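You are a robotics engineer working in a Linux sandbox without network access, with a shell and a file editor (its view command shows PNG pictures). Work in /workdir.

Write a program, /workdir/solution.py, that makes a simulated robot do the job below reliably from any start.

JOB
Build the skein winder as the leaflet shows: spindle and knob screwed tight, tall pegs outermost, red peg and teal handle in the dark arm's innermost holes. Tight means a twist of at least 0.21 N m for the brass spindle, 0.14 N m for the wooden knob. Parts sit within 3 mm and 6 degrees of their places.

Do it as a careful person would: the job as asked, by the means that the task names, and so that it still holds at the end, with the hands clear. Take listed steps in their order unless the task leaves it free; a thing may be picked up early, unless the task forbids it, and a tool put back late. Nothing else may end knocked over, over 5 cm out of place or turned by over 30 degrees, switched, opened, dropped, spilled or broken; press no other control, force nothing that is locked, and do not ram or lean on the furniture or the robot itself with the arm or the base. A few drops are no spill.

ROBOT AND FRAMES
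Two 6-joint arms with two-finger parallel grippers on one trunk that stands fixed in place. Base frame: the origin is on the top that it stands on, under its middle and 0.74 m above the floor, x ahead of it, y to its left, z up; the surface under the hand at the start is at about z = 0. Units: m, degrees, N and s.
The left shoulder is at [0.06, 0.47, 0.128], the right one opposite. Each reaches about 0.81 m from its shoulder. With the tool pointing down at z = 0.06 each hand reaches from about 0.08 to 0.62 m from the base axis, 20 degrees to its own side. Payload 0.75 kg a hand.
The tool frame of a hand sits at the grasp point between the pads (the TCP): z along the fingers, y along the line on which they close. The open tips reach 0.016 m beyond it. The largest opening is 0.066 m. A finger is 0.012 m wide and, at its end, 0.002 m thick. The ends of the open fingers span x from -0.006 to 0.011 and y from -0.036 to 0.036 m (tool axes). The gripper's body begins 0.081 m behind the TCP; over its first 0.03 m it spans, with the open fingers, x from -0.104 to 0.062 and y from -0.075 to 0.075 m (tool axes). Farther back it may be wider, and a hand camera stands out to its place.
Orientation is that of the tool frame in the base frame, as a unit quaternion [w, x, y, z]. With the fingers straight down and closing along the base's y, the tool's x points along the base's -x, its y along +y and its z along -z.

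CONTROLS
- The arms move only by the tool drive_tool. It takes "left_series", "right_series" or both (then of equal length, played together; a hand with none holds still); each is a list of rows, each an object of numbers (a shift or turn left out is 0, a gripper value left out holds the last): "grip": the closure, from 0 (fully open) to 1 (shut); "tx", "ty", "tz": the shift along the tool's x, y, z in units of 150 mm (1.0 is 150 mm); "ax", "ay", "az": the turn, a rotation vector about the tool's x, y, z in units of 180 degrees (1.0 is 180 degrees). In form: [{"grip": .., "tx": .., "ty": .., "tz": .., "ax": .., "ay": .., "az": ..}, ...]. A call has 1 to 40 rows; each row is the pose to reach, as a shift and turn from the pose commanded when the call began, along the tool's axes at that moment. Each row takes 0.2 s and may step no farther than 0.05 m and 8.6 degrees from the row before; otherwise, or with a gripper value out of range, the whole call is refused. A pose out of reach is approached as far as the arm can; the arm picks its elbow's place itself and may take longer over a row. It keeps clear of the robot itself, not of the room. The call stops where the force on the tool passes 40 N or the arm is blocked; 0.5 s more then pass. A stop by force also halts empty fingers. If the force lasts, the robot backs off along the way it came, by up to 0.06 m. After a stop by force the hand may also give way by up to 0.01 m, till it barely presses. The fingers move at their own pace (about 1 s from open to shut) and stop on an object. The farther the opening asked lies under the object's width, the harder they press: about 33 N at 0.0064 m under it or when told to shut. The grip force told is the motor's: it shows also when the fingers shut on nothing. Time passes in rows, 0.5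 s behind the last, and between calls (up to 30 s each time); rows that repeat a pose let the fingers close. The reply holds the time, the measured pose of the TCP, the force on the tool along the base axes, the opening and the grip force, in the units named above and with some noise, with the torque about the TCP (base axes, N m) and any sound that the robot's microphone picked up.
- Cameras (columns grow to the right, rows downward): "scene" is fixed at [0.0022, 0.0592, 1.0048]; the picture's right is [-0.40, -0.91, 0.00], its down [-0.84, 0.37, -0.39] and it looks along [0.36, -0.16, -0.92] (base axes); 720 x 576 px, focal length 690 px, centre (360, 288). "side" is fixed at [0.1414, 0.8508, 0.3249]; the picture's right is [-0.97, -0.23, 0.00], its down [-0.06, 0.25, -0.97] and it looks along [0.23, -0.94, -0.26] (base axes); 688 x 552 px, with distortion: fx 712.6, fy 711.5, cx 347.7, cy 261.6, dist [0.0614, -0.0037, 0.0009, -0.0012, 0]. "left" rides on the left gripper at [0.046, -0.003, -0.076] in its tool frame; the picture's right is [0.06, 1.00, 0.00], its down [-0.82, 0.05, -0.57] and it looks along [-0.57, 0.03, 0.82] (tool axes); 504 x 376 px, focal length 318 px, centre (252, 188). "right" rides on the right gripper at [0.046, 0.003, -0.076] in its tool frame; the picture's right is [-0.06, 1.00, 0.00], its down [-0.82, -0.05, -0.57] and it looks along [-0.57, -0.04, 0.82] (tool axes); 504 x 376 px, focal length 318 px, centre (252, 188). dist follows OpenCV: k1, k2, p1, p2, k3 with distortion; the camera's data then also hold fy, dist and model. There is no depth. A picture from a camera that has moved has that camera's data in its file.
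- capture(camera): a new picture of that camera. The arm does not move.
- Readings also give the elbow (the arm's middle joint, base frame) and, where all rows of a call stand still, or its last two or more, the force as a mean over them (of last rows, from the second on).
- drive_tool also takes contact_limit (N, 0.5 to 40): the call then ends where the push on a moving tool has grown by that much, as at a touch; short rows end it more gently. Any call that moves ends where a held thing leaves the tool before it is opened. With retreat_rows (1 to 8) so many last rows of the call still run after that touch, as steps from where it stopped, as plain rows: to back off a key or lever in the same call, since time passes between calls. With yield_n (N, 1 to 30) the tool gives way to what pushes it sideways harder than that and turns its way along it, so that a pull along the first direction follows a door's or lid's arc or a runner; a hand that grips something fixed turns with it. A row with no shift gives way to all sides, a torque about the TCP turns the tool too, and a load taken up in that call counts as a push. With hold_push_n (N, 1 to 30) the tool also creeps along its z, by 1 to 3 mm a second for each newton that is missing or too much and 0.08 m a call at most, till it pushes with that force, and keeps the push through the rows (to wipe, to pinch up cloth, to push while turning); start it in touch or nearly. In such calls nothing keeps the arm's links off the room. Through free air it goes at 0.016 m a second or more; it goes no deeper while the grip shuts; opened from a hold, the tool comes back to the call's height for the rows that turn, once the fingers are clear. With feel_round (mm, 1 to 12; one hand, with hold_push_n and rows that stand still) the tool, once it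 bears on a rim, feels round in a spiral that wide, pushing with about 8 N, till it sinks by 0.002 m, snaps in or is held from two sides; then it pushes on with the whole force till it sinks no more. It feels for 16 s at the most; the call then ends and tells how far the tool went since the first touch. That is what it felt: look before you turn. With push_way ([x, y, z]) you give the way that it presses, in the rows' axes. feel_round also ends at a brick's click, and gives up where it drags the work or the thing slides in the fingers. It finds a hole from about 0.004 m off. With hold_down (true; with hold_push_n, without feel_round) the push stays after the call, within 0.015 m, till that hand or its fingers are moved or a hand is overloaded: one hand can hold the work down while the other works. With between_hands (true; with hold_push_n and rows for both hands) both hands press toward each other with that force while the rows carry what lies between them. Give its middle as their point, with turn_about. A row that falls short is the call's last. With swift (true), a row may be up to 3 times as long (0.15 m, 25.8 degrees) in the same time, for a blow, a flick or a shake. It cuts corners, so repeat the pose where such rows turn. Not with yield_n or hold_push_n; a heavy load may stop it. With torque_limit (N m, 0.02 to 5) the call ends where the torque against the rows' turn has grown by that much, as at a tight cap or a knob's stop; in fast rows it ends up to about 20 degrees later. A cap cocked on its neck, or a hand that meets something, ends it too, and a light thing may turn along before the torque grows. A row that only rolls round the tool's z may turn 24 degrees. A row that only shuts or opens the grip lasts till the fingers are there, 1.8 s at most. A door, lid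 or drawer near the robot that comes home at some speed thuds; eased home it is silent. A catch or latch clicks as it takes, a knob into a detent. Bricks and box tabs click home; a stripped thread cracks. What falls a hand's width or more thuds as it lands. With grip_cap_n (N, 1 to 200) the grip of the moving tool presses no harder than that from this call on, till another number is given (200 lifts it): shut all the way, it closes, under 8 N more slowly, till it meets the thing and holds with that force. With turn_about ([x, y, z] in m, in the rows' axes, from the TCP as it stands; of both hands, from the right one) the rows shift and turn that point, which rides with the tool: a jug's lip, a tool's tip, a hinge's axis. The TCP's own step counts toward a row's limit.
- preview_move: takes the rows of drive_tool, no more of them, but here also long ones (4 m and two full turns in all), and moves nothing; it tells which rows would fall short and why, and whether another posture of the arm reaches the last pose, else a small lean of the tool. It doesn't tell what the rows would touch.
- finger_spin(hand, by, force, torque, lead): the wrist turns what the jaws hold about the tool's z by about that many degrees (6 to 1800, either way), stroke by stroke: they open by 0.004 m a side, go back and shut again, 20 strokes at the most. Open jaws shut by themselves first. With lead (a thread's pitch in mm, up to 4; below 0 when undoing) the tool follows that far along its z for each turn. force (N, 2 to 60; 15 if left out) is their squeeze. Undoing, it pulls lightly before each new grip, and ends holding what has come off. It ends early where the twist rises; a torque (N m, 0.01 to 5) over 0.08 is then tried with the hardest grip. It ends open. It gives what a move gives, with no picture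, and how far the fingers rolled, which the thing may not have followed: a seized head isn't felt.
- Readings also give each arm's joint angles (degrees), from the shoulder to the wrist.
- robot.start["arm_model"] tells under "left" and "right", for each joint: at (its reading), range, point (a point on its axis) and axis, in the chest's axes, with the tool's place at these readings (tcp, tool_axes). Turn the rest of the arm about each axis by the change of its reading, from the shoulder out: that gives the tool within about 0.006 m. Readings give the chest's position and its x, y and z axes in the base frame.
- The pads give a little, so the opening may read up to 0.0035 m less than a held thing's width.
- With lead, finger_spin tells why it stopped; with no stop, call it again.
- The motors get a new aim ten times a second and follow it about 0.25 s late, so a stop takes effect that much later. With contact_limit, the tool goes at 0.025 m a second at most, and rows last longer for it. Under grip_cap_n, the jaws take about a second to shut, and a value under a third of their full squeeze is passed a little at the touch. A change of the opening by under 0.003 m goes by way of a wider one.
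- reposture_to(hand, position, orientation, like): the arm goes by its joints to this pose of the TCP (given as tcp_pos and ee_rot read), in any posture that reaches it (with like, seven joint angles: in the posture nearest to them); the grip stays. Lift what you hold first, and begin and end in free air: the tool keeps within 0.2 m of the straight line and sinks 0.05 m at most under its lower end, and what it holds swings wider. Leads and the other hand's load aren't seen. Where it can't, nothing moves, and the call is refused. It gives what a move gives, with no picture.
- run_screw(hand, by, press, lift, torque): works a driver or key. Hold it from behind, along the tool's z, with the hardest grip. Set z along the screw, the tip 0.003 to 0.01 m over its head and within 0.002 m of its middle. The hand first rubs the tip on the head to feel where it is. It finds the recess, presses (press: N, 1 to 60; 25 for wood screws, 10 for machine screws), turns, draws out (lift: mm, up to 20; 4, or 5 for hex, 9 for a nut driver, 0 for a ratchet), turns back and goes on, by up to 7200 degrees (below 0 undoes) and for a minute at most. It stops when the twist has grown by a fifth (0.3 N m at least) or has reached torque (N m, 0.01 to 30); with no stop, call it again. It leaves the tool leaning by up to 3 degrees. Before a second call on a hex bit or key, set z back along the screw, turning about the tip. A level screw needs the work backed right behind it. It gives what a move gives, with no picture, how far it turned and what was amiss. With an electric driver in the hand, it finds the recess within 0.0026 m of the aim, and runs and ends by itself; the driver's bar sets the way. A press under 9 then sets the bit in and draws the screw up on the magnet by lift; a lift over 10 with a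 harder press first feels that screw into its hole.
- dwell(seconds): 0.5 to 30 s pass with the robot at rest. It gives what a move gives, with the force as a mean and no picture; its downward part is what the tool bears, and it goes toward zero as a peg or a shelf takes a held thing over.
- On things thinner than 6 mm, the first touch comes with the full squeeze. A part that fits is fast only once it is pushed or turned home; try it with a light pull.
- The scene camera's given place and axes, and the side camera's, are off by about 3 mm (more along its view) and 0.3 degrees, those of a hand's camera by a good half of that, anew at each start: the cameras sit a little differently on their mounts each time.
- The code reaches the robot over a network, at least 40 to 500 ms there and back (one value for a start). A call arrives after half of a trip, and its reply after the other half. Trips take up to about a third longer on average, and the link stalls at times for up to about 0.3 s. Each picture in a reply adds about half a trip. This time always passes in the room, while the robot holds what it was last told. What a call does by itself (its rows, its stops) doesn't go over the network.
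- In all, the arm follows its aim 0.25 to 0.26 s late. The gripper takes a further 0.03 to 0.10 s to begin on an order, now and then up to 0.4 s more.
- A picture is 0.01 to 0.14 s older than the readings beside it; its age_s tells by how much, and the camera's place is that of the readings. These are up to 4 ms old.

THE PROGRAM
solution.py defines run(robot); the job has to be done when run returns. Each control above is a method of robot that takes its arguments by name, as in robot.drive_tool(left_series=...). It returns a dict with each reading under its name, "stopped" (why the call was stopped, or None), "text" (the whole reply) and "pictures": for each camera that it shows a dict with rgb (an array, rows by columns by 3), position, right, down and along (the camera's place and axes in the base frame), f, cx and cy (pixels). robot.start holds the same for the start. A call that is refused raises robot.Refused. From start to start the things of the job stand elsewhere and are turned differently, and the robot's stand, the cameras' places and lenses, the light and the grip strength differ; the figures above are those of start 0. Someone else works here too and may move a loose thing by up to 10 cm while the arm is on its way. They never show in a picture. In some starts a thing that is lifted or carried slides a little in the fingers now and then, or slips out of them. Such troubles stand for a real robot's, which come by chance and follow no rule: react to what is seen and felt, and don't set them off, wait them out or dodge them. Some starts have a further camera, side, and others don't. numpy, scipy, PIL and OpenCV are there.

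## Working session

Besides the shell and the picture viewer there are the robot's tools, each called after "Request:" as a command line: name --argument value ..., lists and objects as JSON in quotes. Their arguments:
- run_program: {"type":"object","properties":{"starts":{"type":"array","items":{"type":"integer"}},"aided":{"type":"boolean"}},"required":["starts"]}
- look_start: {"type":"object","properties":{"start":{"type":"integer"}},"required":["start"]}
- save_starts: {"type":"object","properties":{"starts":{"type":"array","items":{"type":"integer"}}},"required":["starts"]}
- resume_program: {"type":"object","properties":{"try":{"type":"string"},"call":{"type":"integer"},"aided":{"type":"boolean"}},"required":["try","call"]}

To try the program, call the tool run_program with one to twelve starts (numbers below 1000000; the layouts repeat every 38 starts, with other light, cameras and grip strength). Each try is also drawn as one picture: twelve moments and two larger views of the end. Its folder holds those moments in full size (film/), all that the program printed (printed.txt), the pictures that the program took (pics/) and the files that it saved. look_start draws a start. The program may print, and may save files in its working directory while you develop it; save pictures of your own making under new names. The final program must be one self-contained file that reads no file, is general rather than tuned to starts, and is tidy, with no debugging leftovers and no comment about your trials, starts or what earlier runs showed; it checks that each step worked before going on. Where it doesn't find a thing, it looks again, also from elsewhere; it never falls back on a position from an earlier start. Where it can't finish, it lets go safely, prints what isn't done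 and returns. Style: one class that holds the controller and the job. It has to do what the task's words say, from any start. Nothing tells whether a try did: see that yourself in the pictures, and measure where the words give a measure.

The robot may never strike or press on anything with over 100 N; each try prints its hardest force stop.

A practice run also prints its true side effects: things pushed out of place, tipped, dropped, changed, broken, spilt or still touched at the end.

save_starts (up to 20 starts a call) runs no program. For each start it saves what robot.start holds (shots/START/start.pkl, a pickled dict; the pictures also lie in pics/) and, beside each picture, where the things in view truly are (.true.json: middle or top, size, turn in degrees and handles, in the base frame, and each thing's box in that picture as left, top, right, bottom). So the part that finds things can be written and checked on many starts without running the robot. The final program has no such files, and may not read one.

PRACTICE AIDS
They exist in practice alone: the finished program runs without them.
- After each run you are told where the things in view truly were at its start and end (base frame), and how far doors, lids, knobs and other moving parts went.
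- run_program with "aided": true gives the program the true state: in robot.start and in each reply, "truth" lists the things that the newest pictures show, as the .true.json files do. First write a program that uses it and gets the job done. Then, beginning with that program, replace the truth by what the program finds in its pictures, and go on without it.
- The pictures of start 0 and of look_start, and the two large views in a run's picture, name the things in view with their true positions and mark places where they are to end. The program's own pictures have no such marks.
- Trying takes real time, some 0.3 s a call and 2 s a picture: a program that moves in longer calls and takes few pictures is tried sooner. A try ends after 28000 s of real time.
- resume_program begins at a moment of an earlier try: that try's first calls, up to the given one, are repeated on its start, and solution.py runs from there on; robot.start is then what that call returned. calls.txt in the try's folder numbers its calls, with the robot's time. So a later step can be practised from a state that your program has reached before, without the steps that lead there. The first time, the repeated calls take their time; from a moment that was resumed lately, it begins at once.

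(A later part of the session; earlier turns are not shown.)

```bash
cd /workdir/src; cat b_est.py
```

```text
class WinderBuilder:
    """The controller and the job."""

    def __init__(self, robot):
        self.robot = robot
        self.random = np.random.default_rng(0)
        self.reply = robot.start
        self.nodes, self.covariance = {}, np.zeros((0, 0))
        self.arms, self.neutral = {}, {}
        self.add("scene", None, camera_pose(robot.start["pictures"]["scene"]), spread((3, 3, 7), 0.35))
        for hand in HANDS:
            arm = self.arms[hand] = SimpleNamespace(holds=None, held_width=0.0, free_lag=0.0, way=np.zeros(6))
            self.read(hand)
            arm.aim = arm.reading
            camera = camera_pose(robot.start["pictures"][hand])
            arm.mount = frame(LENS[hand], arm.reading[:3, :3].T @ camera[:3, :3])
            arm.bias = frame(apply(arm.reading, LENS[hand]) - camera[:3, 3])
            self.add(hand + " base", None, frame(SHOULDER[hand]), spread(3, 0.5))
            self.add(hand + " joints", None, np.zeros(6), np.array([1.5, 1, 1.2, 4, 2, 3.5]) * DEG)
            self.add(hand + " tool", hand, np.eye(4), DRIFT)
            self.add(hand + " camera", hand + " tool", arm.mount, spread(2.5, 0.3))
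        self.start_job()

    # ------------------------------------------------------------ the filter

    def add(self, name, parent, local, sigma):
        """Enters a frame into the filter, placed in its parent's frame."""
        size = len(self.covariance)
        if name not in self.nodes:
            self.nodes[name] = SimpleNamespace(rows=slice(size, size + 6), lost=False)
            self.covariance = np.pad(self.covariance, (0, 6))
        node = self.nodes[name]
        node.parent, node.local = parent, local
        self.covariance[node.rows] = self.covariance[:, node.rows] = 0
        self.covariance[node.rows, node.rows] = np.diag(np.square(sigma))

    def locate(self, name):
        """The pose of a frame, and how it moves with the filter's errors."""
        if name is None:
            return np.eye(4), np.zeros((6, len(self.covariance)))
        if name in HANDS:
            arm, offsets = self.arms[name], self.nodes[name + " joints"]
            base, motion = self.locate(name + " base")
            frames = arm_frames(arm.joints + offsets.local)
            motion[:, offsets.rows] = adjoint(base) @ joint_twists(frames)
            return base @ frames[-1] @ inv(frame(SHOULDER[name]) @ arm_frames(arm.joints)[-1]) @ arm.reading, motion
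        node = self.nodes[name]
        pose, motion = self.locate(node.parent)
        pose = pose @ node.local
        motion[:, node.rows] = adjoint(pose)
        return pose, motion

    def pose(self, name):
        return self.locate(name)[0]

    def relative(self, viewer, name):
        (origin, origin_motion), (pose, motion) = self.locate(viewer), self.locate(name)
        return inv(origin) @ pose, adjoint(inv(pose)) @ (motion - origin_motion)

    def attach(self, name, parent):
        """From now on the frame moves with this parent."""
        node = self.nodes[name]
        node.local, motion = self.relative(parent, name)
        node.parent = parent
        across = motion @ self.covariance
        across[:, node.rows] = across @ motion.T
        self.covariance[node.rows], self.covariance[:, node.rows] = across, across.T

    def loosen(self, name, about, sigma, keep=1.0):
        """Adds doubt along the axes of the frame about, and forgets what is known along those not kept."""
        rows = self.nodes[name].rows
        change = adjoint(inv(self.pose(name)) @ about)
        kept = change * np.asarray(keep) @ np.linalg.inv(change)
        self.covariance[rows] = kept @ self.covariance[rows]
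        self.covariance[:, rows] = self.covariance[:, rows] @ kept.T
        self.covariance[rows, rows] += change * np.square(sigma) @ change.T

    def put(self, name, pose):
        node = self.nodes[name]
        node.local = inv(self.pose(node.parent)) @ pose

    def fuse(self, viewer, name, fit):
        """Updates the filter with a fitted pose of a frame as the viewer sees it."""
        before = {key: node.local for key, node in self.nodes.items()}
        error = np.zeros(len(self.covariance))
        for _ in range(3):
            pose, motion = self.relative(viewer, name)
            cross = self.covariance @ motion.T
            gain = cross @ np.linalg.inv(np.eye(6) + fit.weight @ motion @ cross)
            error = gain @ (fit.pull - fit.weight @ (twist_of(inv(fit.pose) @ pose) - motion @ error))
            for key, node in self.nodes.items():
                step = error[node.rows]
                node.local = before[key] + step if key.endswith("joints") else before[key] @ screw(step)
        self.covariance -= gain @ fit.weight @ cross.T
        self.covariance = (self.covariance + self.covariance.T) / 2

    def surprise(self, viewer, name, fit):
        """The squared Mahalanobis distance of a fit from what the filter expects."""
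        pose, motion = self.relative(viewer, name)
        doubt = motion @ self.covariance @ motion.T
        pull = fit.pull - fit.weight @ twist_of(inv(fit.pose) @ pose)
        scaled = np.linalg.solve(np.eye(6) + fit.weight @ doubt, pull)
        return scaled @ np.linalg.solve(fit.weight + np.eye(6), pull)

    def known(self, name):
        node = self.nodes.get(name)
        return name not in SHAPES or node is not None and not node.lost and self.known(node.parent)

    def parts(self):
        return [name for name in SHAPES if self.known(name)]

    # ------------------------------------------------------------ seeing

    def view_of(self, camera, picture):
        rgb = picture["rgb"].astype(np.float32)
        view = SimpleNamespace(
            camera=camera if camera == "scene" else camera + " camera", rgb=rgb, focal=picture["f"], maps={},
            centre=np.array([picture["cx"], picture["cy"]]) - 0.5, size=np.array(rgb.shape[1::-1]))
        tone = tones(cv2.GaussianBlur(rgb, (0, 0), 0.7))
        coarse = tone[::4, ::4].reshape(-1, 3)
        plain = coarse[(np.abs(coarse[:, 1:] - self.neutral.get(camera, np.zeros(3))[1:]).max(1) < 0.25)
                       & (coarse[:, 0] > np.percentile(coarse[:, 0], 97) - 0.5)]
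        if camera not in self.neutral or len(plain) > 0.15 * len(coarse):
            self.neutral[camera] = np.median(plain if len(plain) else coarse, 0)
        view.tone = tone - self.neutral[camera].astype(np.float32)
        if camera in HANDS:
            arm = self.arms[camera]
            arm.reading = arm.bias @ camera_pose(picture) @ inv(arm.mount)
            fingers = np.zeros(rgb.shape[:2], np.uint8)
            for side in FINGERS:
                for piece in FINGERS[side]:
                    points = apply(inv(self.nodes[view.camera].local), piece.points + [0, side * arm.opening / 2, 0])
                    pixels = project(view, np.maximum(points, [-1, -1, 0.008]))
                    cv2.fillConvexPoly(fingers, cv2.convexHull(pixels.astype(np.int32)), 1)
            near = cv2.dilate(fingers, np.ones((25, 25)))
            blind = (fingers & (colour_match(view.tone - np.float32([0.5, 0, 0]), "robot") > 0.4)
                     | near & (colour_match(view.tone + np.float32([0.35, 0, 0]), "robot") > 0.4))
        else:
            blind = cv2.morphologyEx((colour_match(view.tone, "robot") > 0.4).astype(np.uint8), cv2.MORPH_OPEN,
                                     np.ones((7, 7)))
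        view.blind = cv2.dilate(blind, np.ones((5, 5))).astype(np.float32)
        return view

    def edge_map(self, view, blur):
        """The picture's structure tensor at one scale."""
        if blur not in view.maps:
            smooth = cv2.GaussianBlur(contrast(view.rgb), (0, 0), blur)
            dx, dy = (cv2.Sobel(smooth, -1, *order) * (blur / 3) for order in ((1, 0), (0, 1)))
            tensor = np.dstack([(dx * dx).sum(2), 2 * (dx * dy).sum(2), (dy * dy).sum(2)])
            view.maps[blur] = tensor * (cv2.GaussianBlur(view.blind, (0, 0), blur / 2) < 0.1)[..., None]
        return view.maps[blur]

    def colour_map(self, view, colour, blur=0):
        if (colour, blur) not in view.maps:
            if blur:
                match = cv2.GaussianBlur(self.colour_map(view, colour), (0, 0), blur)
            elif colour == "print":
                darker = cv2.morphologyEx(view.tone[..., 0], cv2.MORPH_BLACKHAT, np.ones((31, 31)))
                match = np.clip(darker / 0.2 - 0.4, 0, 1) * (1 - view.blind)
            elif colour == "brass":
                match = np.maximum(colour_match(view.tone, colour), colour_match(view.tone, "glint"))
            else:
                match = colour_match(view.tone, colour)
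            view.maps[colour, blur] = match
        return view.maps[colour, blur]

    def in_sight(self, view, name, pose, others):
        """The outline and core points of a part that the picture should show, or None if they are too few."""
        shape, eye = SHAPES[name], inv(pose)[:3, 3]
        edge, tangents = outline_points(shape, eye, max(np.linalg.norm(eye) * 4 / view.focal, MM))
        points = np.vstack([edge, shape.core])
        seen = apply(pose, points)
        pixels = project(view, seen)
        on_edge = np.arange(len(points)) < len(edge)
        front = ~on_edge
        front[on_edge] = ~hidden_by(shape, eye, edge)
        shown = front & (seen[:, 2] > 0.03) & (np.minimum(pixels, view.size - 1 - pixels).min(1) > 3)
        shown &= sample(view.blind, np.clip(pixels, -9, 9999)) < 0.01
        for other, place in others.items():
            if other != name and shown.any():
                rays = seen[shown] / np.linalg.norm(seen[shown], axis=1)[:, None]
                size = SHAPES[other].end + SHAPES[other].side + SHAPES[other].top
                if np.linalg.norm(np.cross(rays, place[:3, 3]), axis=1).min() < size:
                    shown[shown] = ~hidden_by(SHAPES[other], inv(place)[:3, 3], apply(inv(place), seen[shown]))
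        chosen = np.flatnonzero(shown & on_edge)
        chosen = chosen[np.unique(np.floor(pixels[chosen] / 2) @ [1, 1000], return_index=True)[1]]
        if len(chosen) < 10:
            return None
        ways = project(view, apply(pose, edge[chosen] + 1e-4 * tangents[chosen])) - pixels[chosen]
        normals = ways[:, ::-1] * [-1, 1] / (np.linalg.norm(ways, axis=1)[:, None] + 1e-12)
        return SimpleNamespace(points=edge[chosen], pixels=pixels[chosen], normals=normals,
                               core=points[shown & ~on_edge], share=shown[on_edge].sum() / front[on_edge].sum())

    def search(self, view, name, pose, doubt, sight):
        """Coarse to fine search, within the doubt, for the pose at which edges and colour match best."""
        thin = slice(None, None, len(sight.points) // 120 + 1)
        points, normals = np.vstack([sight.points[thin], sight.core]), sight.normals[thin]
        values, vectors = np.linalg.eigh(doubt)
        root = vectors * np.sqrt(np.maximum(values, 0))
        motion = pixel_motion(view, pose, points).reshape(-1, 6) @ root
        values, vectors = np.linalg.eigh(motion.T @ motion / len(points))
        root, reach = root @ vectors, np.sqrt(np.maximum(values, 1e-9))
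        facing = np.c_[normals[:, 0] ** 2, normals[:, 0] * normals[:, 1], normals[:, 1] ** 2].astype(np.float32)
        best, width = np.zeros((1, 6)), np.full(6, 1.3)
        for blur in (8, 4, 2, 1):
            if reach.max() < blur * 1.2 or blur > max(np.ptp(sight.pixels, axis=0).min() / 5, 2):
                continue
            tried = np.vstack([best, best[self.random.integers(len(best), size=900)]
                               + self.random.normal(size=(900, 6)) * width])
            twists = tried @ root.T
            moved = points @ Rotation.from_rotvec(twists[:, 3:]).as_matrix().transpose(0, 2, 1) + twists[:, None, :3]
            pixels = np.clip(project(view, apply(pose, moved)), -9, 9999)
            edges = (sample(self.edge_map(view, blur), pixels[:, :len(normals)]) * facing).sum(2)
            score = np.minimum(np.sqrt(np.maximum(edges, 0)) / 0.3, 1).mean(1) - 0.004 * (tried ** 2).sum(1)
            if len(sight.core):
                colours = sample(self.colour_map(view, SHAPES[name].colour, blur), pixels[:, len(normals):], 0.3)
                score += 0.5 * colours.mean(1)
            best, width = tried[np.argsort(-score)[:25]], np.minimum(0.8 * blur / reach, 0.6)
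        return pose @ screw(root @ best[0])

    def fit(self, view, name, expected, doubt, others):
        """Fits a part's outline to a picture, starting from a pose expected with this covariance."""
        sight = self.in_sight(view, name, expected, others)
        if sight is None:
            return None
        pose = self.search(view, name, expected, doubt, sight)
        for reach in (4, 3, 2):
            sight = self.in_sight(view, name, pose, others)
            if sight is None:
                return None
            offsets, clear = find_edges(view, sight.pixels, sight.normals, reach)
            motion = np.einsum("ni,nij->nj", sight.normals, pixel_motion(view, pose, sight.points))
            away, step = twist_of(inv(expected) @ pose), np.zeros(6)
            for softness in (reach / 2, reach / 4, reach / 5, reach / 5):
                trust = clear / (1 + ((offsets - motion @ step) / softness) ** 2) / (0.25 + len(offsets) / 250)
                weight, pull = motion.T * trust @ motion, motion.T * trust @ offsets
                step = np.linalg.solve(np.eye(6) + doubt @ weight, doubt @ pull - away)
            pose = pose @ screw(step)
        middle = sight.points.mean(0)
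        ray = np.r_[middle - inv(pose)[:3, 3], 0, 0, 0] * 0.1 * MM / np.linalg.norm(sight.points.std(0))
        change = adjoint(frame(middle))
        floor = change * spread(0.08 + 0.3 * np.linalg.norm(pose[:3, 3]), 0.12) ** 2 @ change.T + np.outer(ray, ray)
        damp = np.linalg.inv(np.eye(6) + weight @ floor)
        edges = (clear * np.exp(-0.5 * ((offsets - motion @ step) / 0.6) ** 2)).mean()
        colours = self.colour_map(view, SHAPES[name].colour)
        colour = sample(colours, project(view, apply(pose, sight.core))).mean() if len(sight.core) else 0.4
        edges *= 1.25 if name == "spindle" else 1
        return SimpleNamespace(pose=pose, weight=damp @ weight, pull=damp @ (pull - weight @ step), edges=edges,
                               colour=colour, count=len(offsets), share=sight.share,
                               score=edges * min(1, 0.65 + colour))

    def others_in(self, view):
        camera = inv(self.pose(view.camera))
        return {name: camera @ self.pose(name) for name in self.parts()}

    def track(self, view, name, boldness=1.0):
        """Updates a part from a picture: True if it is seen, False if it is missing, None if out of sight."""
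        known = self.covariance.copy()
        self.shake(name, boldness)
        expected, motion = self.relative(view.camera, name)
        doubt, self.covariance = motion @ self.covariance @ motion.T, known
        fit = self.fit(view, name, expected, doubt, self.others_in(view))
        self.noted(view, name, fit)
        if fit is None or fit.share < 0.15 and fit.count < 40:
            return None
        moved = self.surprise(view.camera, name, fit) > 16
        if fit.score < GOOD_FIT + 0.15 * moved:
            return False if fit.share > 0.4 else None
        if moved:
            self.shake(name, 2 * boldness)
        self.fuse(view.camera, name, fit)
        return True

    def noted(self, view, name, fit):
        pass

    def shake(self, name, boldness=1.0):
        """Allows for the ways in which a part, and all that it rests on, can get out of place unnoticed."""
        node, pose = self.nodes[name], self.pose(name)
        if node.parent is None:
            self.loosen(name, frame(pose[:3, 3]), spread((2, 2, 0), (0, 0, 1.5)) * boldness)
        elif node.parent.endswith("tool"):
            self.loosen(name, self.pose(node.parent), spread((1.5, 0, 2), (0.3, 2, 0.3)) * boldness)
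        else:
            self.loosen(name, pose, spread(0.2, np.array([1, 1, 3]) * boldness if name == "pale arm" else 0.25))
            self.shake(node.parent, boldness)

    def take_in(self, view):
        """Updates all parts that a picture shows, the largest first; tells which of them were seen."""
        others = self.others_in(view)
        sights = {name: self.in_sight(view, name, pose, others) for name, pose in others.items() if name != "leaflet"}
        names = sorted((name for name in sights if sights[name]), key=lambda name: -len(sights[name].points))
        seen = {name: self.track(view, name) for name in names}
        if any(seen.values()):
            seen.update({name: self.track(view, name) for name in names if seen[name] is False})
        return seen

    def look(self, camera):
        view = self.view_of(camera, self.robot.capture(camera=camera)["pictures"][camera])
        view.seen = self.take_in(view)
        return view

    def read(self, hand):
        arm, (w, x, y, z) = self.arms[hand], self.reply[hand + "_ee_rot"]
        arm.reading = frame(self.reply[hand + "_tcp_pos"], Rotation.from_quat([x, y, z, w]).as_matrix())
        arm.joints = np.delete(self.reply[hand + "_joint angles"], 2) * DEG * JOINT_SIGN[hand]
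        arm.opening = self.reply[hand + "_gripper_width"]

    def drift(self, hand, distance):
        """The arm's unexplained error changes as the arm moves."""
        node, kept = self.nodes[hand + " tool"], np.exp(-distance / 0.2)
        node.local = screw(twist_of(node.local) * kept)
        self.loosen(hand + " tool", self.pose(hand + " tool"), DRIFT * np.sqrt(1 - kept ** 2), kept)
```

```bash
cd /workdir/src; cat d_move.py
```

```text
    # ------------------------------------------------------------ moving

    def tool(self, hand):
        return self.pose(hand + " tool")

    def joints_for(self, hand, tool):
        """The true joint angles at which the tool has this pose."""
        return arm_joints(inv(self.pose(hand + " base")) @ tool @ inv(self.nodes[hand + " tool"].local))

    def digest(self, hand, reply, aim=None):
        """Takes in a reply; without an aim, the robot has made the measured pose its commanded one."""
        arm, self.reply = self.arms[hand], reply
        before = arm.reading
        for side in HANDS:
            self.read(side)
        moved = twist_of(inv(before) @ arm.reading)
        self.drift(hand, np.linalg.norm(moved[:3]) + 0.1 * np.linalg.norm(moved[3:]))
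        self.halted = reply["stopped"] or "out of reach" in reply["text"] and "it is out of reach"
        if aim is None or self.halted:
            aim, arm.way = arm.reading, np.zeros(6)
        arm.aim = aim
        if arm.holds and arm.opening < arm.held_width - 0.007:
            name, arm.holds = arm.holds, None
            self.attach(name, None)
            self.nodes[name].lost = True
            raise Setback(f"the {name} is not in the hand")

    def drive(self, hand, aims, step=0.035, rest=0, grip=None, **options):
        """Drives through commanded poses in short rows; tells whether it got through."""
        arm = self.arms[hand]
        rows = []
        for start, end in itertools.pairwise([arm.aim, *aims]):
            way = twist_of(inv(start) @ end)
            count = int(max(np.linalg.norm(way[:3]) / step, np.linalg.norm(way[3:]) / (8 * DEG))) + 1
            rows += [blend(start, end, (k + 1) / count) for k in range(count)]
        rows += rows[-1:] * rest
        while rows:
            twists = [twist_of(inv(arm.aim) @ row) for row in rows[:40]]
            count = next((k for k, twist in enumerate(twists) if np.linalg.norm(twist[3:]) > 2.6), len(twists))
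            series = [dict(zip(("tx", "ty", "tz", "ax", "ay", "az"), (twist / ROW_UNITS).tolist()),
                           **({} if grip is None else {"grip": grip})) for twist in twists[:count]]
            self.digest(hand, self.robot.drive_tool(**{hand + "_series": series}, **options), rows[count - 1])
            if self.halted:
                return False
            rows = rows[count:]
        return True

    def follow(self, hand, path, kick=0.4, gain=1.0, **options):
        """Takes the true tool along a path of joint angles, allowing for the joints' friction."""
        arm = self.arms[hand]
        last = self.joints_for(hand, self.tool(hand))
        aim, aims = arm_joints(inv(frame(SHOULDER[hand])) @ arm.aim), []
        for joints in path:
            change = wrap(joints - last)
            way = np.where(np.abs(change) > 0.03 * DEG, np.sign(change), arm.way)
            aim = aim + gain * change + (way - arm.way) * DEAD_BAND * kick
            arm.way, last = way, joints
            aims.append(frame(SHOULDER[hand]) @ arm_frames(aim)[-1])
        return self.drive(hand, aims, **options)

    def line(self, hand, goal, step=0.02, **options):
        """Moves the tool straight to a pose."""
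        start = self.tool(hand)
        way = twist_of(inv(start) @ goal)
        count = int(max(np.linalg.norm(way[:3]) / step, np.linalg.norm(way[3:]) / (5 * DEG))) + 1
        return self.follow(hand, [self.joints_for(hand, blend(start, goal, (k + 1) / count)) for k in range(count)],
                           **options)

    def settle(self, hand, goal, point=(0, 0, 0), within=0.5 * MM, height=1.5 * MM, tries=10):
        """Corrects the tool until a point that it carries is where it would be at the goal."""
        for attempt in range(tries + 1):
            tool = self.tool(hand)
            miss = apply(goal, point) - apply(tool, point)
            askew = np.linalg.norm(twist_of(inv(tool) @ goal)[3:])
            if np.hypot(*miss[:2]) < within and abs(miss[2]) < height and askew < within / MM * 1.2 * DEG:
                return True
            if attempt < tries:
                self.follow(hand, [self.joints_for(hand, goal)], kick=0.33 * 0.9 ** attempt)
        return False

    def turns_to(self, hand, goal, point):
        """Turns of four joints that take a carried point to its place at the goal, and how far each moves it.

        Waist and wrist see to the sideways miss and the heading, the shoulder to the height."""
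        tool = self.tool(hand)
        spot = apply(tool, point)
        twists = self.locate(hand)[1][:, self.nodes[hand + " joints"].rows]
        effects = np.vstack([twists[:3] + np.cross(twists[3:].T, spot).T, twists[5] * 0.04])
        miss = np.r_[apply(goal, point) - spot, twist_of(goal @ inv(tool))[5] * 0.04]
        levers = np.linalg.norm(effects, axis=0)
        third = max((4, 3, 2), key=lambda k: abs(np.linalg.det(effects[:, [0, 1, k, 5]])) / levers[k] * (k + 4))
        turns = np.zeros(6)
        turns[[0, 1, third, 5]] = np.linalg.solve(effects[:, [0, 1, third, 5]], miss)
        return turns, np.abs(turns) * levers

    def trim(self, hand, goal, point, within=0.4 * MM, tries=8):
        """Sets waist and wrist so that the shoulder alone, which spoils no aim, can finish the move."""
        for _ in range(tries):
            turns, ways = self.turns_to(hand, goal, point)
            wanted = (ways > within) & (np.arange(6) != 1)
            if not wanted.any() or not self.follow(hand, [self.joints_for(hand, self.tool(hand)) + turns * wanted]):
                return

    def lag(self, hand):
        """How far the shoulder holds the tool above its command, which is a measure of the push."""
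        arm = self.arms[hand]
        aim, now = (arm_joints(inv(frame(SHOULDER[hand])) @ pose)[1] for pose in (arm.aim, arm.reading))
        return (aim - now) * np.hypot(*(arm.reading[:3, 3] - SHOULDER[hand])[:2])

    def dip(self, hand, distance):
        """Lowers the command by the shoulder alone."""
        arm = self.arms[hand]
        aim = arm_joints(inv(frame(SHOULDER[hand])) @ arm.aim)
        aim[1] += distance / np.hypot(*(arm.reading[:3, 3] - SHOULDER[hand])[:2])
        return self.drive(hand, [frame(SHOULDER[hand]) @ arm_frames(aim)[-1]], step=0.004)

    def set_fingers(self, hand, opening, **options):
        grip = float(np.clip(1 - opening / FULL_OPENING, 0, 1))
        self.drive(hand, [self.arms[hand].aim], rest=1, grip=grip, **options)

    # ------------------------------------------------------------ keeping clear

    def obstacles(self, hand, skip=()):
        """Points on everything that this hand and its load must not touch."""
        skip = {*skip, self.arms[hand].holds}
        return np.vstack([self.fixtures, self.clutter]
                         + [apply(self.pose(name), SHAPES[name].cloud) for name in self.parts() if name not in skip])

    def reach(self, hand, tool):
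        """The joint angles for a tool pose, or None if the arm cannot take it with room to spare."""
        joints, (low, high) = self.joints_for(hand, tool), JOINT_RANGE + self.nodes[hand + " joints"].local
        return None if (joints < low).any() or (joints > high).any() or self.elbow_out(hand, joints) else joints

    @staticmethod
    def elbow_out(hand, joints):
        """Whether the upper arm leans out over the side of the table."""
        return np.sin(joints[1]) * np.sin(joints[0]) * np.sign(SHOULDER[hand][1]) > 0.3

    def clearance(self, tool, opening, points, load=None):
        """The room around the hand; the fingers and the load, given as (shape, pose in the tool), need less."""
        local = apply(inv(tool), points)
        local = local[((local - [0, 0, -0.07]) ** 2).sum(1) < 0.26 ** 2]
        palm = apply(tool, np.vstack([piece.points for piece in PALM]))
        room = [0.06, palm[:, 2].min(), palm[:, 1].min() - TABLE[0][1] + 0.01]
        if len(local):
            room += [distance_to(piece, local) for piece in PALM]
            room += [distance_to(piece, local - [0, side * opening / 2, 0]) + 0.008
                     for side in FINGERS for piece in FINGERS[side]]
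        if load:
            shape, place = load
            body = apply(tool @ place, shape.box.points)
            room += [distance_to(shape.box, apply(inv(tool @ place), points)) + 0.008, body[:, 1].min() - TABLE[0][1]]
        return min(room)

    def load_of(self, hand):
        name = self.arms[hand].holds
        return name and (SHAPES[name], self.nodes[name].local)

    def lowest(self, hand, tool):
        """The height of the lowest point of the fingers and their load."""
        load = self.load_of(hand)
        below = [apply(tool @ load[1], load[0].box.points)[:, 2].min()] if load else []
        return min([*apply(tool, TIP_EDGE)[:, 2], *below])

    def raised(self, hand, tool, rise):
        """The tool lifted, and drawn in or let out as far as the arm's reach demands."""
        outward = np.r_[(tool[:3, 3] - SHOULDER[hand])[:2], 0]
        outward /= np.linalg.norm(outward)
        for move in sorted(np.arange(-0.16, 0.17, 0.02), key=abs):
            pose = frame(outward * move + [0, 0, rise]) @ tool
            if self.reach(hand, pose) is not None:
                return pose
        return shift(z=rise) @ tool

    def route(self, hand, goal, rises, swing):
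        """Joint angles for going up, across and down; swing pushes the middle of the way outward."""
        start = self.tool(hand)
        tops = [self.raised(hand, pose, rise) for pose, rise in zip((start, goal), rises)]
        legs = [[self.joints_for(hand, blend(low, top, share)) for share in np.linspace(0, 1, int(rise / 0.025) + 2)]
                for low, top, rise in zip((start, goal), tops, rises)]
        first, last = legs[0][-1], legs[1][-1]
        shares = np.linspace(0, 1, int(np.max(np.abs(last - first) * [0.5, 0.5, 0.4, 0.2, 0.2, 0.2]) / 0.025) + 3)
        across = [first + (last - first) * s + swing * np.sin(np.pi * s) * np.array([0, 1, -1.3, 0, 0.3, 0])
                  for s in shares[1:-1]]
        bounds = np.vstack([legs[0][0], legs[1][0], JOINT_RANGE + self.nodes[hand + " joints"].local])
        return np.clip(legs[0][1:] + across + legs[1][::-1], bounds.min(0), bounds.max(0))

    def travel(self, hand, goal, opening=None):
        """Takes the tool to a pose in free air by the lowest way that keeps well clear of everything."""
        arm, points, load = self.arms[hand], self.obstacles(hand), self.load_of(hand)
        base, width = self.pose(hand + " base"), max(arm.opening, opening or 0)
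        ends = (self.tool(hand), goal)

        def room_at(tool):
            return min(self.clearance(tool, width, points, load), self.lowest(hand, tool) + 0.008)

        spare, best = [room_at(pose) for pose in ends], None
        floors = [self.lowest(hand, pose) for pose in ends]
        for level, swing in itertools.product(min(floors) + np.arange(0, 0.25, 0.03), (0, 0.25)):
            path = self.route(hand, goal, [max(level - floor, 0) for floor in floors], swing)
            margin = 0.0
            for joints in path:
                tool = base @ arm_frames(joints)[-1]
                need = min(0.035, *(room - 0.003 + 0.25 * np.linalg.norm((tool - pose)[:3, 3])
                                    for room, pose in zip(spare, ends)))
                margin = min(margin, room_at(tool) - need, -0.03 * self.elbow_out(hand, joints))
            if best is None or margin > best[0] + 0.002:
                best = margin, path
            if margin >= 0:
                break
        grip = None if opening is None else 1 - min(opening / FULL_OPENING, 1)
        if not self.follow(hand, best[1], rest=1, grip=grip):
            raise Setback(f"the {hand} arm was stopped on its way: {self.halted}")
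        self.settle(hand, goal, within=3 * MM, height=4 * MM, tries=2)

    def park(self, hand):
        goal = pointing(SHOULDER[hand] + [0.2, 0.03, 0.14], 0)
        if np.linalg.norm((self.tool(hand) - goal)[:3, 3]) > 0.03:
            self.travel(hand, goal, None if self.arms[hand].holds else FULL_OPENING)

    def view_from(self, hand, point, distance, swivel=0.0, lean=10 * DEG):
        """Takes a picture of a point from about this distance, with the wrist turned about this way."""
        outward, points, best = heading(point - SHOULDER[hand]), self.obstacles(hand), None
        ray = np.array([-0.36, 0, 0.93])
        for yaw, tilt, more in itertools.product(np.arange(-120, 121, 30) * DEG, np.arange(-15, 61, 15) * DEG,
                                                 (0, 0.05, 0.1, 0.17)):
            cost = abs(yaw - swivel) * 0.5 + abs(tilt - lean) + 6 * more
            tool = pointing(point, outward + yaw, tilt) @ frame(-ray * (distance + more) - LENS[hand])
            if (best is None or cost < best[0]) and self.reach(hand, tool) is not None:
                room = min(self.clearance(tool, FULL_OPENING, points, self.load_of(hand)), self.lowest(hand, tool))
                if room > 0.035:
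                    best = cost, tool
        if best is None:
            return None
        self.travel(hand, best[1], None if self.arms[hand].holds else FULL_OPENING)
        return self.look(hand)
```

```bash
cd /workdir/src; cat e_skill.py
```

```text
    # ------------------------------------------------------------ picking

    def stance(self, hand, tool, opening, points, load=None):
        """The cost of working at a tool pose and of rising from it, or None if that cannot be done."""
        leeway = 0.008 if self.arms[hand].holds else 0
        upright = tool[2, 2] < -0.45 and apply(tool, TIP_EDGE)[:, 2].min() > -leeway
        joints = self.reach(hand, tool) if upright else None
        if joints is None or self.reach(hand, shift(z=0.025) @ tool) is None:
            return None
        room = min(self.clearance(shift(z=up) @ tool, opening, points, load) for up in (0, 0.04))
        if room < 0.006 - leeway:
            return None
        return (3 * max(0, 1 - room / 0.035) ** 2 + 0.25 * abs(joints[5]) + 0.2 * abs(joints[3])
                + 2 * max(0, 0.6 - joints[4]) + 2 * max(0, 0.7 - joints[2]) + 0.5 * (1 + tool[2, 2]))

    def best_spin(self, hand, name, pose, hold, points, opening, carried):
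        """Of the turns that leave a part looking the same, the one that suits the arm best, with its cost."""
        spins = np.arange(0, 360, 15) * DEG
        if name in BARS or name in WASHERS and self.nodes[name].parent == "board" and not carried:
            spins = (0, np.pi)
        elif abs(pose[2, 2]) < 0.7:
            spins = heading(pose[2]) - heading(hold[:3, 1]) + np.array([-1, 1]) * np.pi / 2
        load = (SHAPES[name], inv(hold)) if carried else None
        costs = [self.stance(hand, pose @ turn("z", spin) @ hold, opening, points, load) for spin in spins]
        return min(((cost, spin) for cost, spin in zip(costs, spins) if cost is not None), default=(np.inf, 0))

    def spin_for(self, hand, step):
        """The best turn of the held part at its place, with its cost."""
        name, points = step.part, self.obstacles(hand, self.bed_of(step))
        return self.best_spin(hand, name, self.pose(step.on) @ step.place, inv(self.nodes[name].local), points,
                              2 * SHAPES[name].side + NARROW_GAP, True)

    def holder_of(self, name):
        return next((hand for hand in HANDS if self.nodes[name].parent == hand + " tool"), None)

    def plan_pick(self, step):
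        """The hand, grasp (in the part's frame) and opening that suit both picking the part up and putting it in."""
        name, target = step.part, self.pose(step.on) @ step.place
        if hand := self.holder_of(name):
            return SimpleNamespace(cost=self.spin_for(hand, step)[0], hand=hand, grasp=None)
        best, width, parent = SimpleNamespace(cost=np.inf), 2 * SHAPES[name].side, self.nodes[name].parent
        from_above = step.on and (name == "knob" or name == "spindle" and parent == step.on)
        for hand in HANDS:
            here = self.obstacles(hand, [name, *(self.bed_of(step) if parent in self.built else [])])
            there = self.obstacles(hand, [name, *self.bed_of(step)])
            for gap, (cost, hold) in itertools.product((WIDE_GAP, NARROW_GAP), holds_on(name)[:1 if from_above else None]):
                cost += 1.5 * (gap == NARROW_GAP)
                if cost < best.cost:
                    pick, spin = self.best_spin(hand, name, self.pose(name), hold, here, width + gap, False)
                    cost += pick
                if cost < best.cost:
                    cost += self.best_spin(hand, name, target, hold, there, width + NARROW_GAP, True)[0]
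                if cost < best.cost:
                    best = SimpleNamespace(cost=cost, hand=hand, grasp=turn("z", spin) @ hold, opening=width + gap)
        return best

    def confirm(self, hand, name):
        """Makes sure by a picture that a part is where the plan has it."""
        view = self.look(hand)
        if not view.seen.get(name) and not self.track(view, name, 3):
            self.nodes[name].lost = True
            self.find(view, name)
            raise Setback(f"the {name} is not where it was")

    def close_in(self, hand, goal, stages):
        """Brings the open fingers toward a grasp, along the tool's axis."""
        for away in stages:
            self.line(hand, goal @ shift(z=-away), step=0.006)
            self.settle(hand, goal @ shift(z=-away), within=2 * MM, height=1.5 * MM + away / 4, tries=3)

    def close_on(self, hand, goal, stages):
        self.close_in(hand, goal, stages)
        self.trim(hand, shift(z=(self.tool(hand) - goal)[2, 3]) @ goal, [0, 0, 0.008], within=0.5 * MM, tries=6)
        self.set_fingers(hand, 0)

    def grip(self, name, plan):
        hand, grasp = plan.hand, plan.grasp
        self.park(HANDS[hand == "left"])
        back = self.pose(name) @ grasp @ shift(z=-0.055)
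        self.travel(hand, back if self.reach(hand, back) is not None else shift(z=0.04) @ self.pose(name) @ grasp,
                    FULL_OPENING)
        self.confirm(hand, name)
        self.set_fingers(hand, plan.opening)
        self.close_in(hand, self.pose(name) @ grasp, (0.028,))
        self.confirm(hand, name)
        self.close_on(hand, self.pose(name) @ grasp, (0.012, 0))
        self.take_hold(hand, name, grasp)

    def take_hold(self, hand, name, grasp):
        """The shut fingers have centred the part and squared it to themselves."""
        arm = self.arms[hand]
        if not -0.0075 < arm.opening - 2 * SHAPES[name].side < 0.003:
            self.shake(name, 3)
            raise Setback(f"the fingers missed the {name}")
        arm.holds, arm.held_width = name, arm.opening
        self.attach(name, hand + " tool")
        node = self.nodes[name]
        across = node.local[:3, :3] @ grasp[:3, 1]
        node.local = screw(np.r_[0, 0, 0, np.cross(across, [0, 1, 0])]) @ node.local
        node.local = shift(y=-apply(node.local, grasp[:3, 3])[1]) @ node.local
        self.loosen(name, self.tool(hand), spread((0.4, 0.15, 0.5), (0.4, 0.6, 0.3)), keep=(1, 0, 1, 0, 1, 0))

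    def lift(self, hand, height):
        """Raises the hand, at first straight up."""
        start = self.tool(hand)
        poses = [shift(z=rise) @ start for rise in (0.007, 0.014, 0.021)] + [self.raised(hand, start, height)]
        self.follow(hand, [self.joints_for(hand, pose) for pose in poses], step=0.01, rest=1)

    # ------------------------------------------------------------ placing

    def goal_for(self, step, lift=0.0, aside=(0, 0)):
        """The tool pose that puts the held part so far above its place."""
        return self.pose(step.on) @ shift(*aside, lift) @ step.place @ step.spin @ inv(self.nodes[step.part].local)

    def height_of(self, step):
        return (self.pose(step.part) - self.pose(step.on) @ step.place)[2, 3]

    def carry(self, hand, step):
        """Brings the held part over its place, turned as suits the arm."""
        cost, spin = self.spin_for(hand, step)
        if np.isinf(cost):
            raise Setback(f"there is no room for the {step.part}")
        step.spin = turn("z", spin)
        self.travel(hand, self.goal_for(step, step.gate + 0.03))

    def bed_of(self, step):
        """The parts that the hand may come close to in this step."""
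        return [name for name in self.built if name not in PEGS and step.on]

    def bear(self, hand, push):
        """Sets the command so far below where it would just keep the tool sinking."""
        self.dip(hand, self.arms[hand].free_lag + push - self.lag(hand))

    def sink(self, hand, step, push):
        """Lowers the held part until it bears on something."""
        for _ in range(25):
            slack = self.arms[hand].free_lag + push - self.lag(hand)
            if slack < MM or self.height_of(step) < step.floor - 0.005:
                return
            if self.height_of(step) > step.gate - 0.002 or slack < 0.005:
                self.dip(hand, min(slack, 0.005))
            else:
                self.line(hand, shift(z=-0.006) @ self.tool(hand), step=0.003, kick=0)

    def seat(self, hand, step):
        """Lowers the held part into its place; where it bears on a rim, tries the spots around."""
        self.line(hand, self.goal_for(step, step.gate + 0.008), step=0.004)
        self.arms[hand].free_lag = max(self.lag(hand), 0)
        self.sight_joint(hand, step)
        for spot in SEARCH[:7 if step.part in BARS else 10]:
            self.trim(hand, self.goal_for(step, min(self.height_of(step), step.gate), spot),
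                      self.nodes[step.part].local[:3, 3], tries=6)
            self.step_note("trimmed", hand, step)
            self.sink(hand, step, 0.008 if step.part in BARS else 0.01)
            self.step_note("sunk", hand, step)
            self.bear(hand, 0.002)
            if step.part in PEGS:
                self.shake(step.on, 2)
            self.sight_joint(hand, step)
            self.step_note("seen", hand, step)
            aside = np.hypot(*(self.pose(step.part) - self.pose(step.on) @ step.place)[:2, 3])
            if self.height_of(step) < step.floor + 0.004 and (aside < 1.5 * MM or step.part != "knob"):
                return True
        return False

    def put_in(self, hand, step):
        """Carries the held part to its place and seats it, with a fresh approach if it will not go in."""
        for _ in range(2):
            self.carry(hand, step)
            self.sight_joint(hand, step)
            if self.seat(hand, step):
                return
            self.lift(hand, step.gate + 0.025 - self.height_of(step))
            self.shake(step.part)
            if step.on:
                self.shake(step.on)
        raise Setback(f"the {step.part} does not go in")

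    def sight_joint(self, hand, step):
        """Takes a picture of the held part and of the work under it."""
        view = self.look(hand)
        if view.seen.get(step.part) is False:
            self.track(view, step.part, 4)
        bars = [name for name in self.built[::-1] if name in BARS and view.seen.get(name) is not None]
        if step.on and bars and not any(view.seen[name] or self.track(view, name, 4) for name in bars):
            raise Setback("the winder is not where it was")

    def step_note(self, *a):
        pass

    def let_go(self, hand, name, parent):
        self.bear(hand, -0.006)
        self.attach(name, parent)
        self.arms[hand].holds = None
        self.set_fingers(hand, 2 * SHAPES[name].side + NARROW_GAP)

    def release(self, hand, step):
        """Leaves the held part at its place and measures how it sits."""
        name = step.part
        self.let_go(hand, name, step.on)
        if step.on:
            self.add(name, step.on, step.place @ step.spin, spread((0.3, 0.3, 2), (1, 1, 0.5)))
        else:
            self.add(name, None, step.place @ step.spin, np.zeros(6))
        self.shake(name)
        self.line(hand, self.tool(hand) @ shift(z=-0.02), step=0.008)
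        self.lift(hand, 0.03)
        self.confirm(hand, name)
        self.step_note("released", hand, step)

    # ------------------------------------------------------------ screwing

    def roll(self, hand, angle, step, rest=0, **options):
        """Turns the last joint alone; tells whether it got through."""
        count = int(abs(angle) / (150 * DEG)) + 1
        shares = np.pad(np.linspace(0, angle / count, int(abs(angle) / count / step) + 2)[1:], (0, rest), "edge")
        for _ in range(count):
            reply = self.robot.drive_tool(**{hand + "_series": [{"az": share / np.pi} for share in shares]}, **options)
            self.digest(hand, reply, self.arms[hand].aim @ turn("z", angle / count))
            if self.halted:
                return False
        return True

    def regrip(self, hand, step):
        """Lets go of a part that stands in its thread, winds the wrist back and grips the part again."""
        name, arm = step.part, self.arms[hand]
        self.let_go(hand, name, step.on)
        self.add(name, step.on, step.place @ shift(z=self.height_of(step)), spread((0.3, 0.3, 1), 0.3))
        self.line(hand, shift(z=0.012) @ self.tool(hand))
        self.roll(hand, -ROLL_SPAN - arm.joints[5], 22 * DEG)
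        self.shake(step.on)
        self.look(hand)
        grasp = frame(self.pose(name)[:3, 3]) @ turn("z", heading(-self.tool(hand)[:3, 0])) @ holds_on(name)[0][1]
        self.close_on(hand, grasp, (0,))
        arm.holds = name
        self.attach(name, hand + " tool")
        self.step_note("regripped", hand, step)

    def screw_home(self, hand, step):
        """Runs the held part down its thread, stroke by stroke, and tightens it."""
        arm = self.arms[hand]
        for _ in range(12):
            self.bear(hand, 0.004)
            if not self.roll(hand, ROLL_SPAN - arm.joints[5], 8 * DEG, torque_limit=0.1):
                self.regrip(hand, step)
                if self.tighten(hand, TIGHT[step.part] + 0.11):
                    return
            self.regrip(hand, step)
        raise Setback(f"the {step.part} does not get tight")

    def tighten(self, hand, twist):
        """Turns on in small steps, bearing down so that the foot cannot turn along, until the twist is reached."""
        felt, lags = [0], []
        for count in range(25):
            if count % 5 == 0:
                self.bear(hand, 0.016 + 0.001 * count)
            self.roll(hand, 4 * DEG, 2 * DEG, rest=4)
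            felt.append(self.reply[hand + "_ft_torque"][2])
            lags.append("%.2f/%.1f" % (felt[-1], (arm_joints(inv(frame(SHOULDER[hand])) @ self.arms[hand].aim)[5] - self.arms[hand].joints[5]) / DEG))
            if min(felt[-2:]) > twist:
                break
        self.step_note("tight %s" % " ".join(lags), hand, None)
        self.roll(hand, -twist_of(inv(self.arms[hand].reading) @ self.arms[hand].aim)[5], 2 * DEG)
        return min(felt[-2:]) > twist
```

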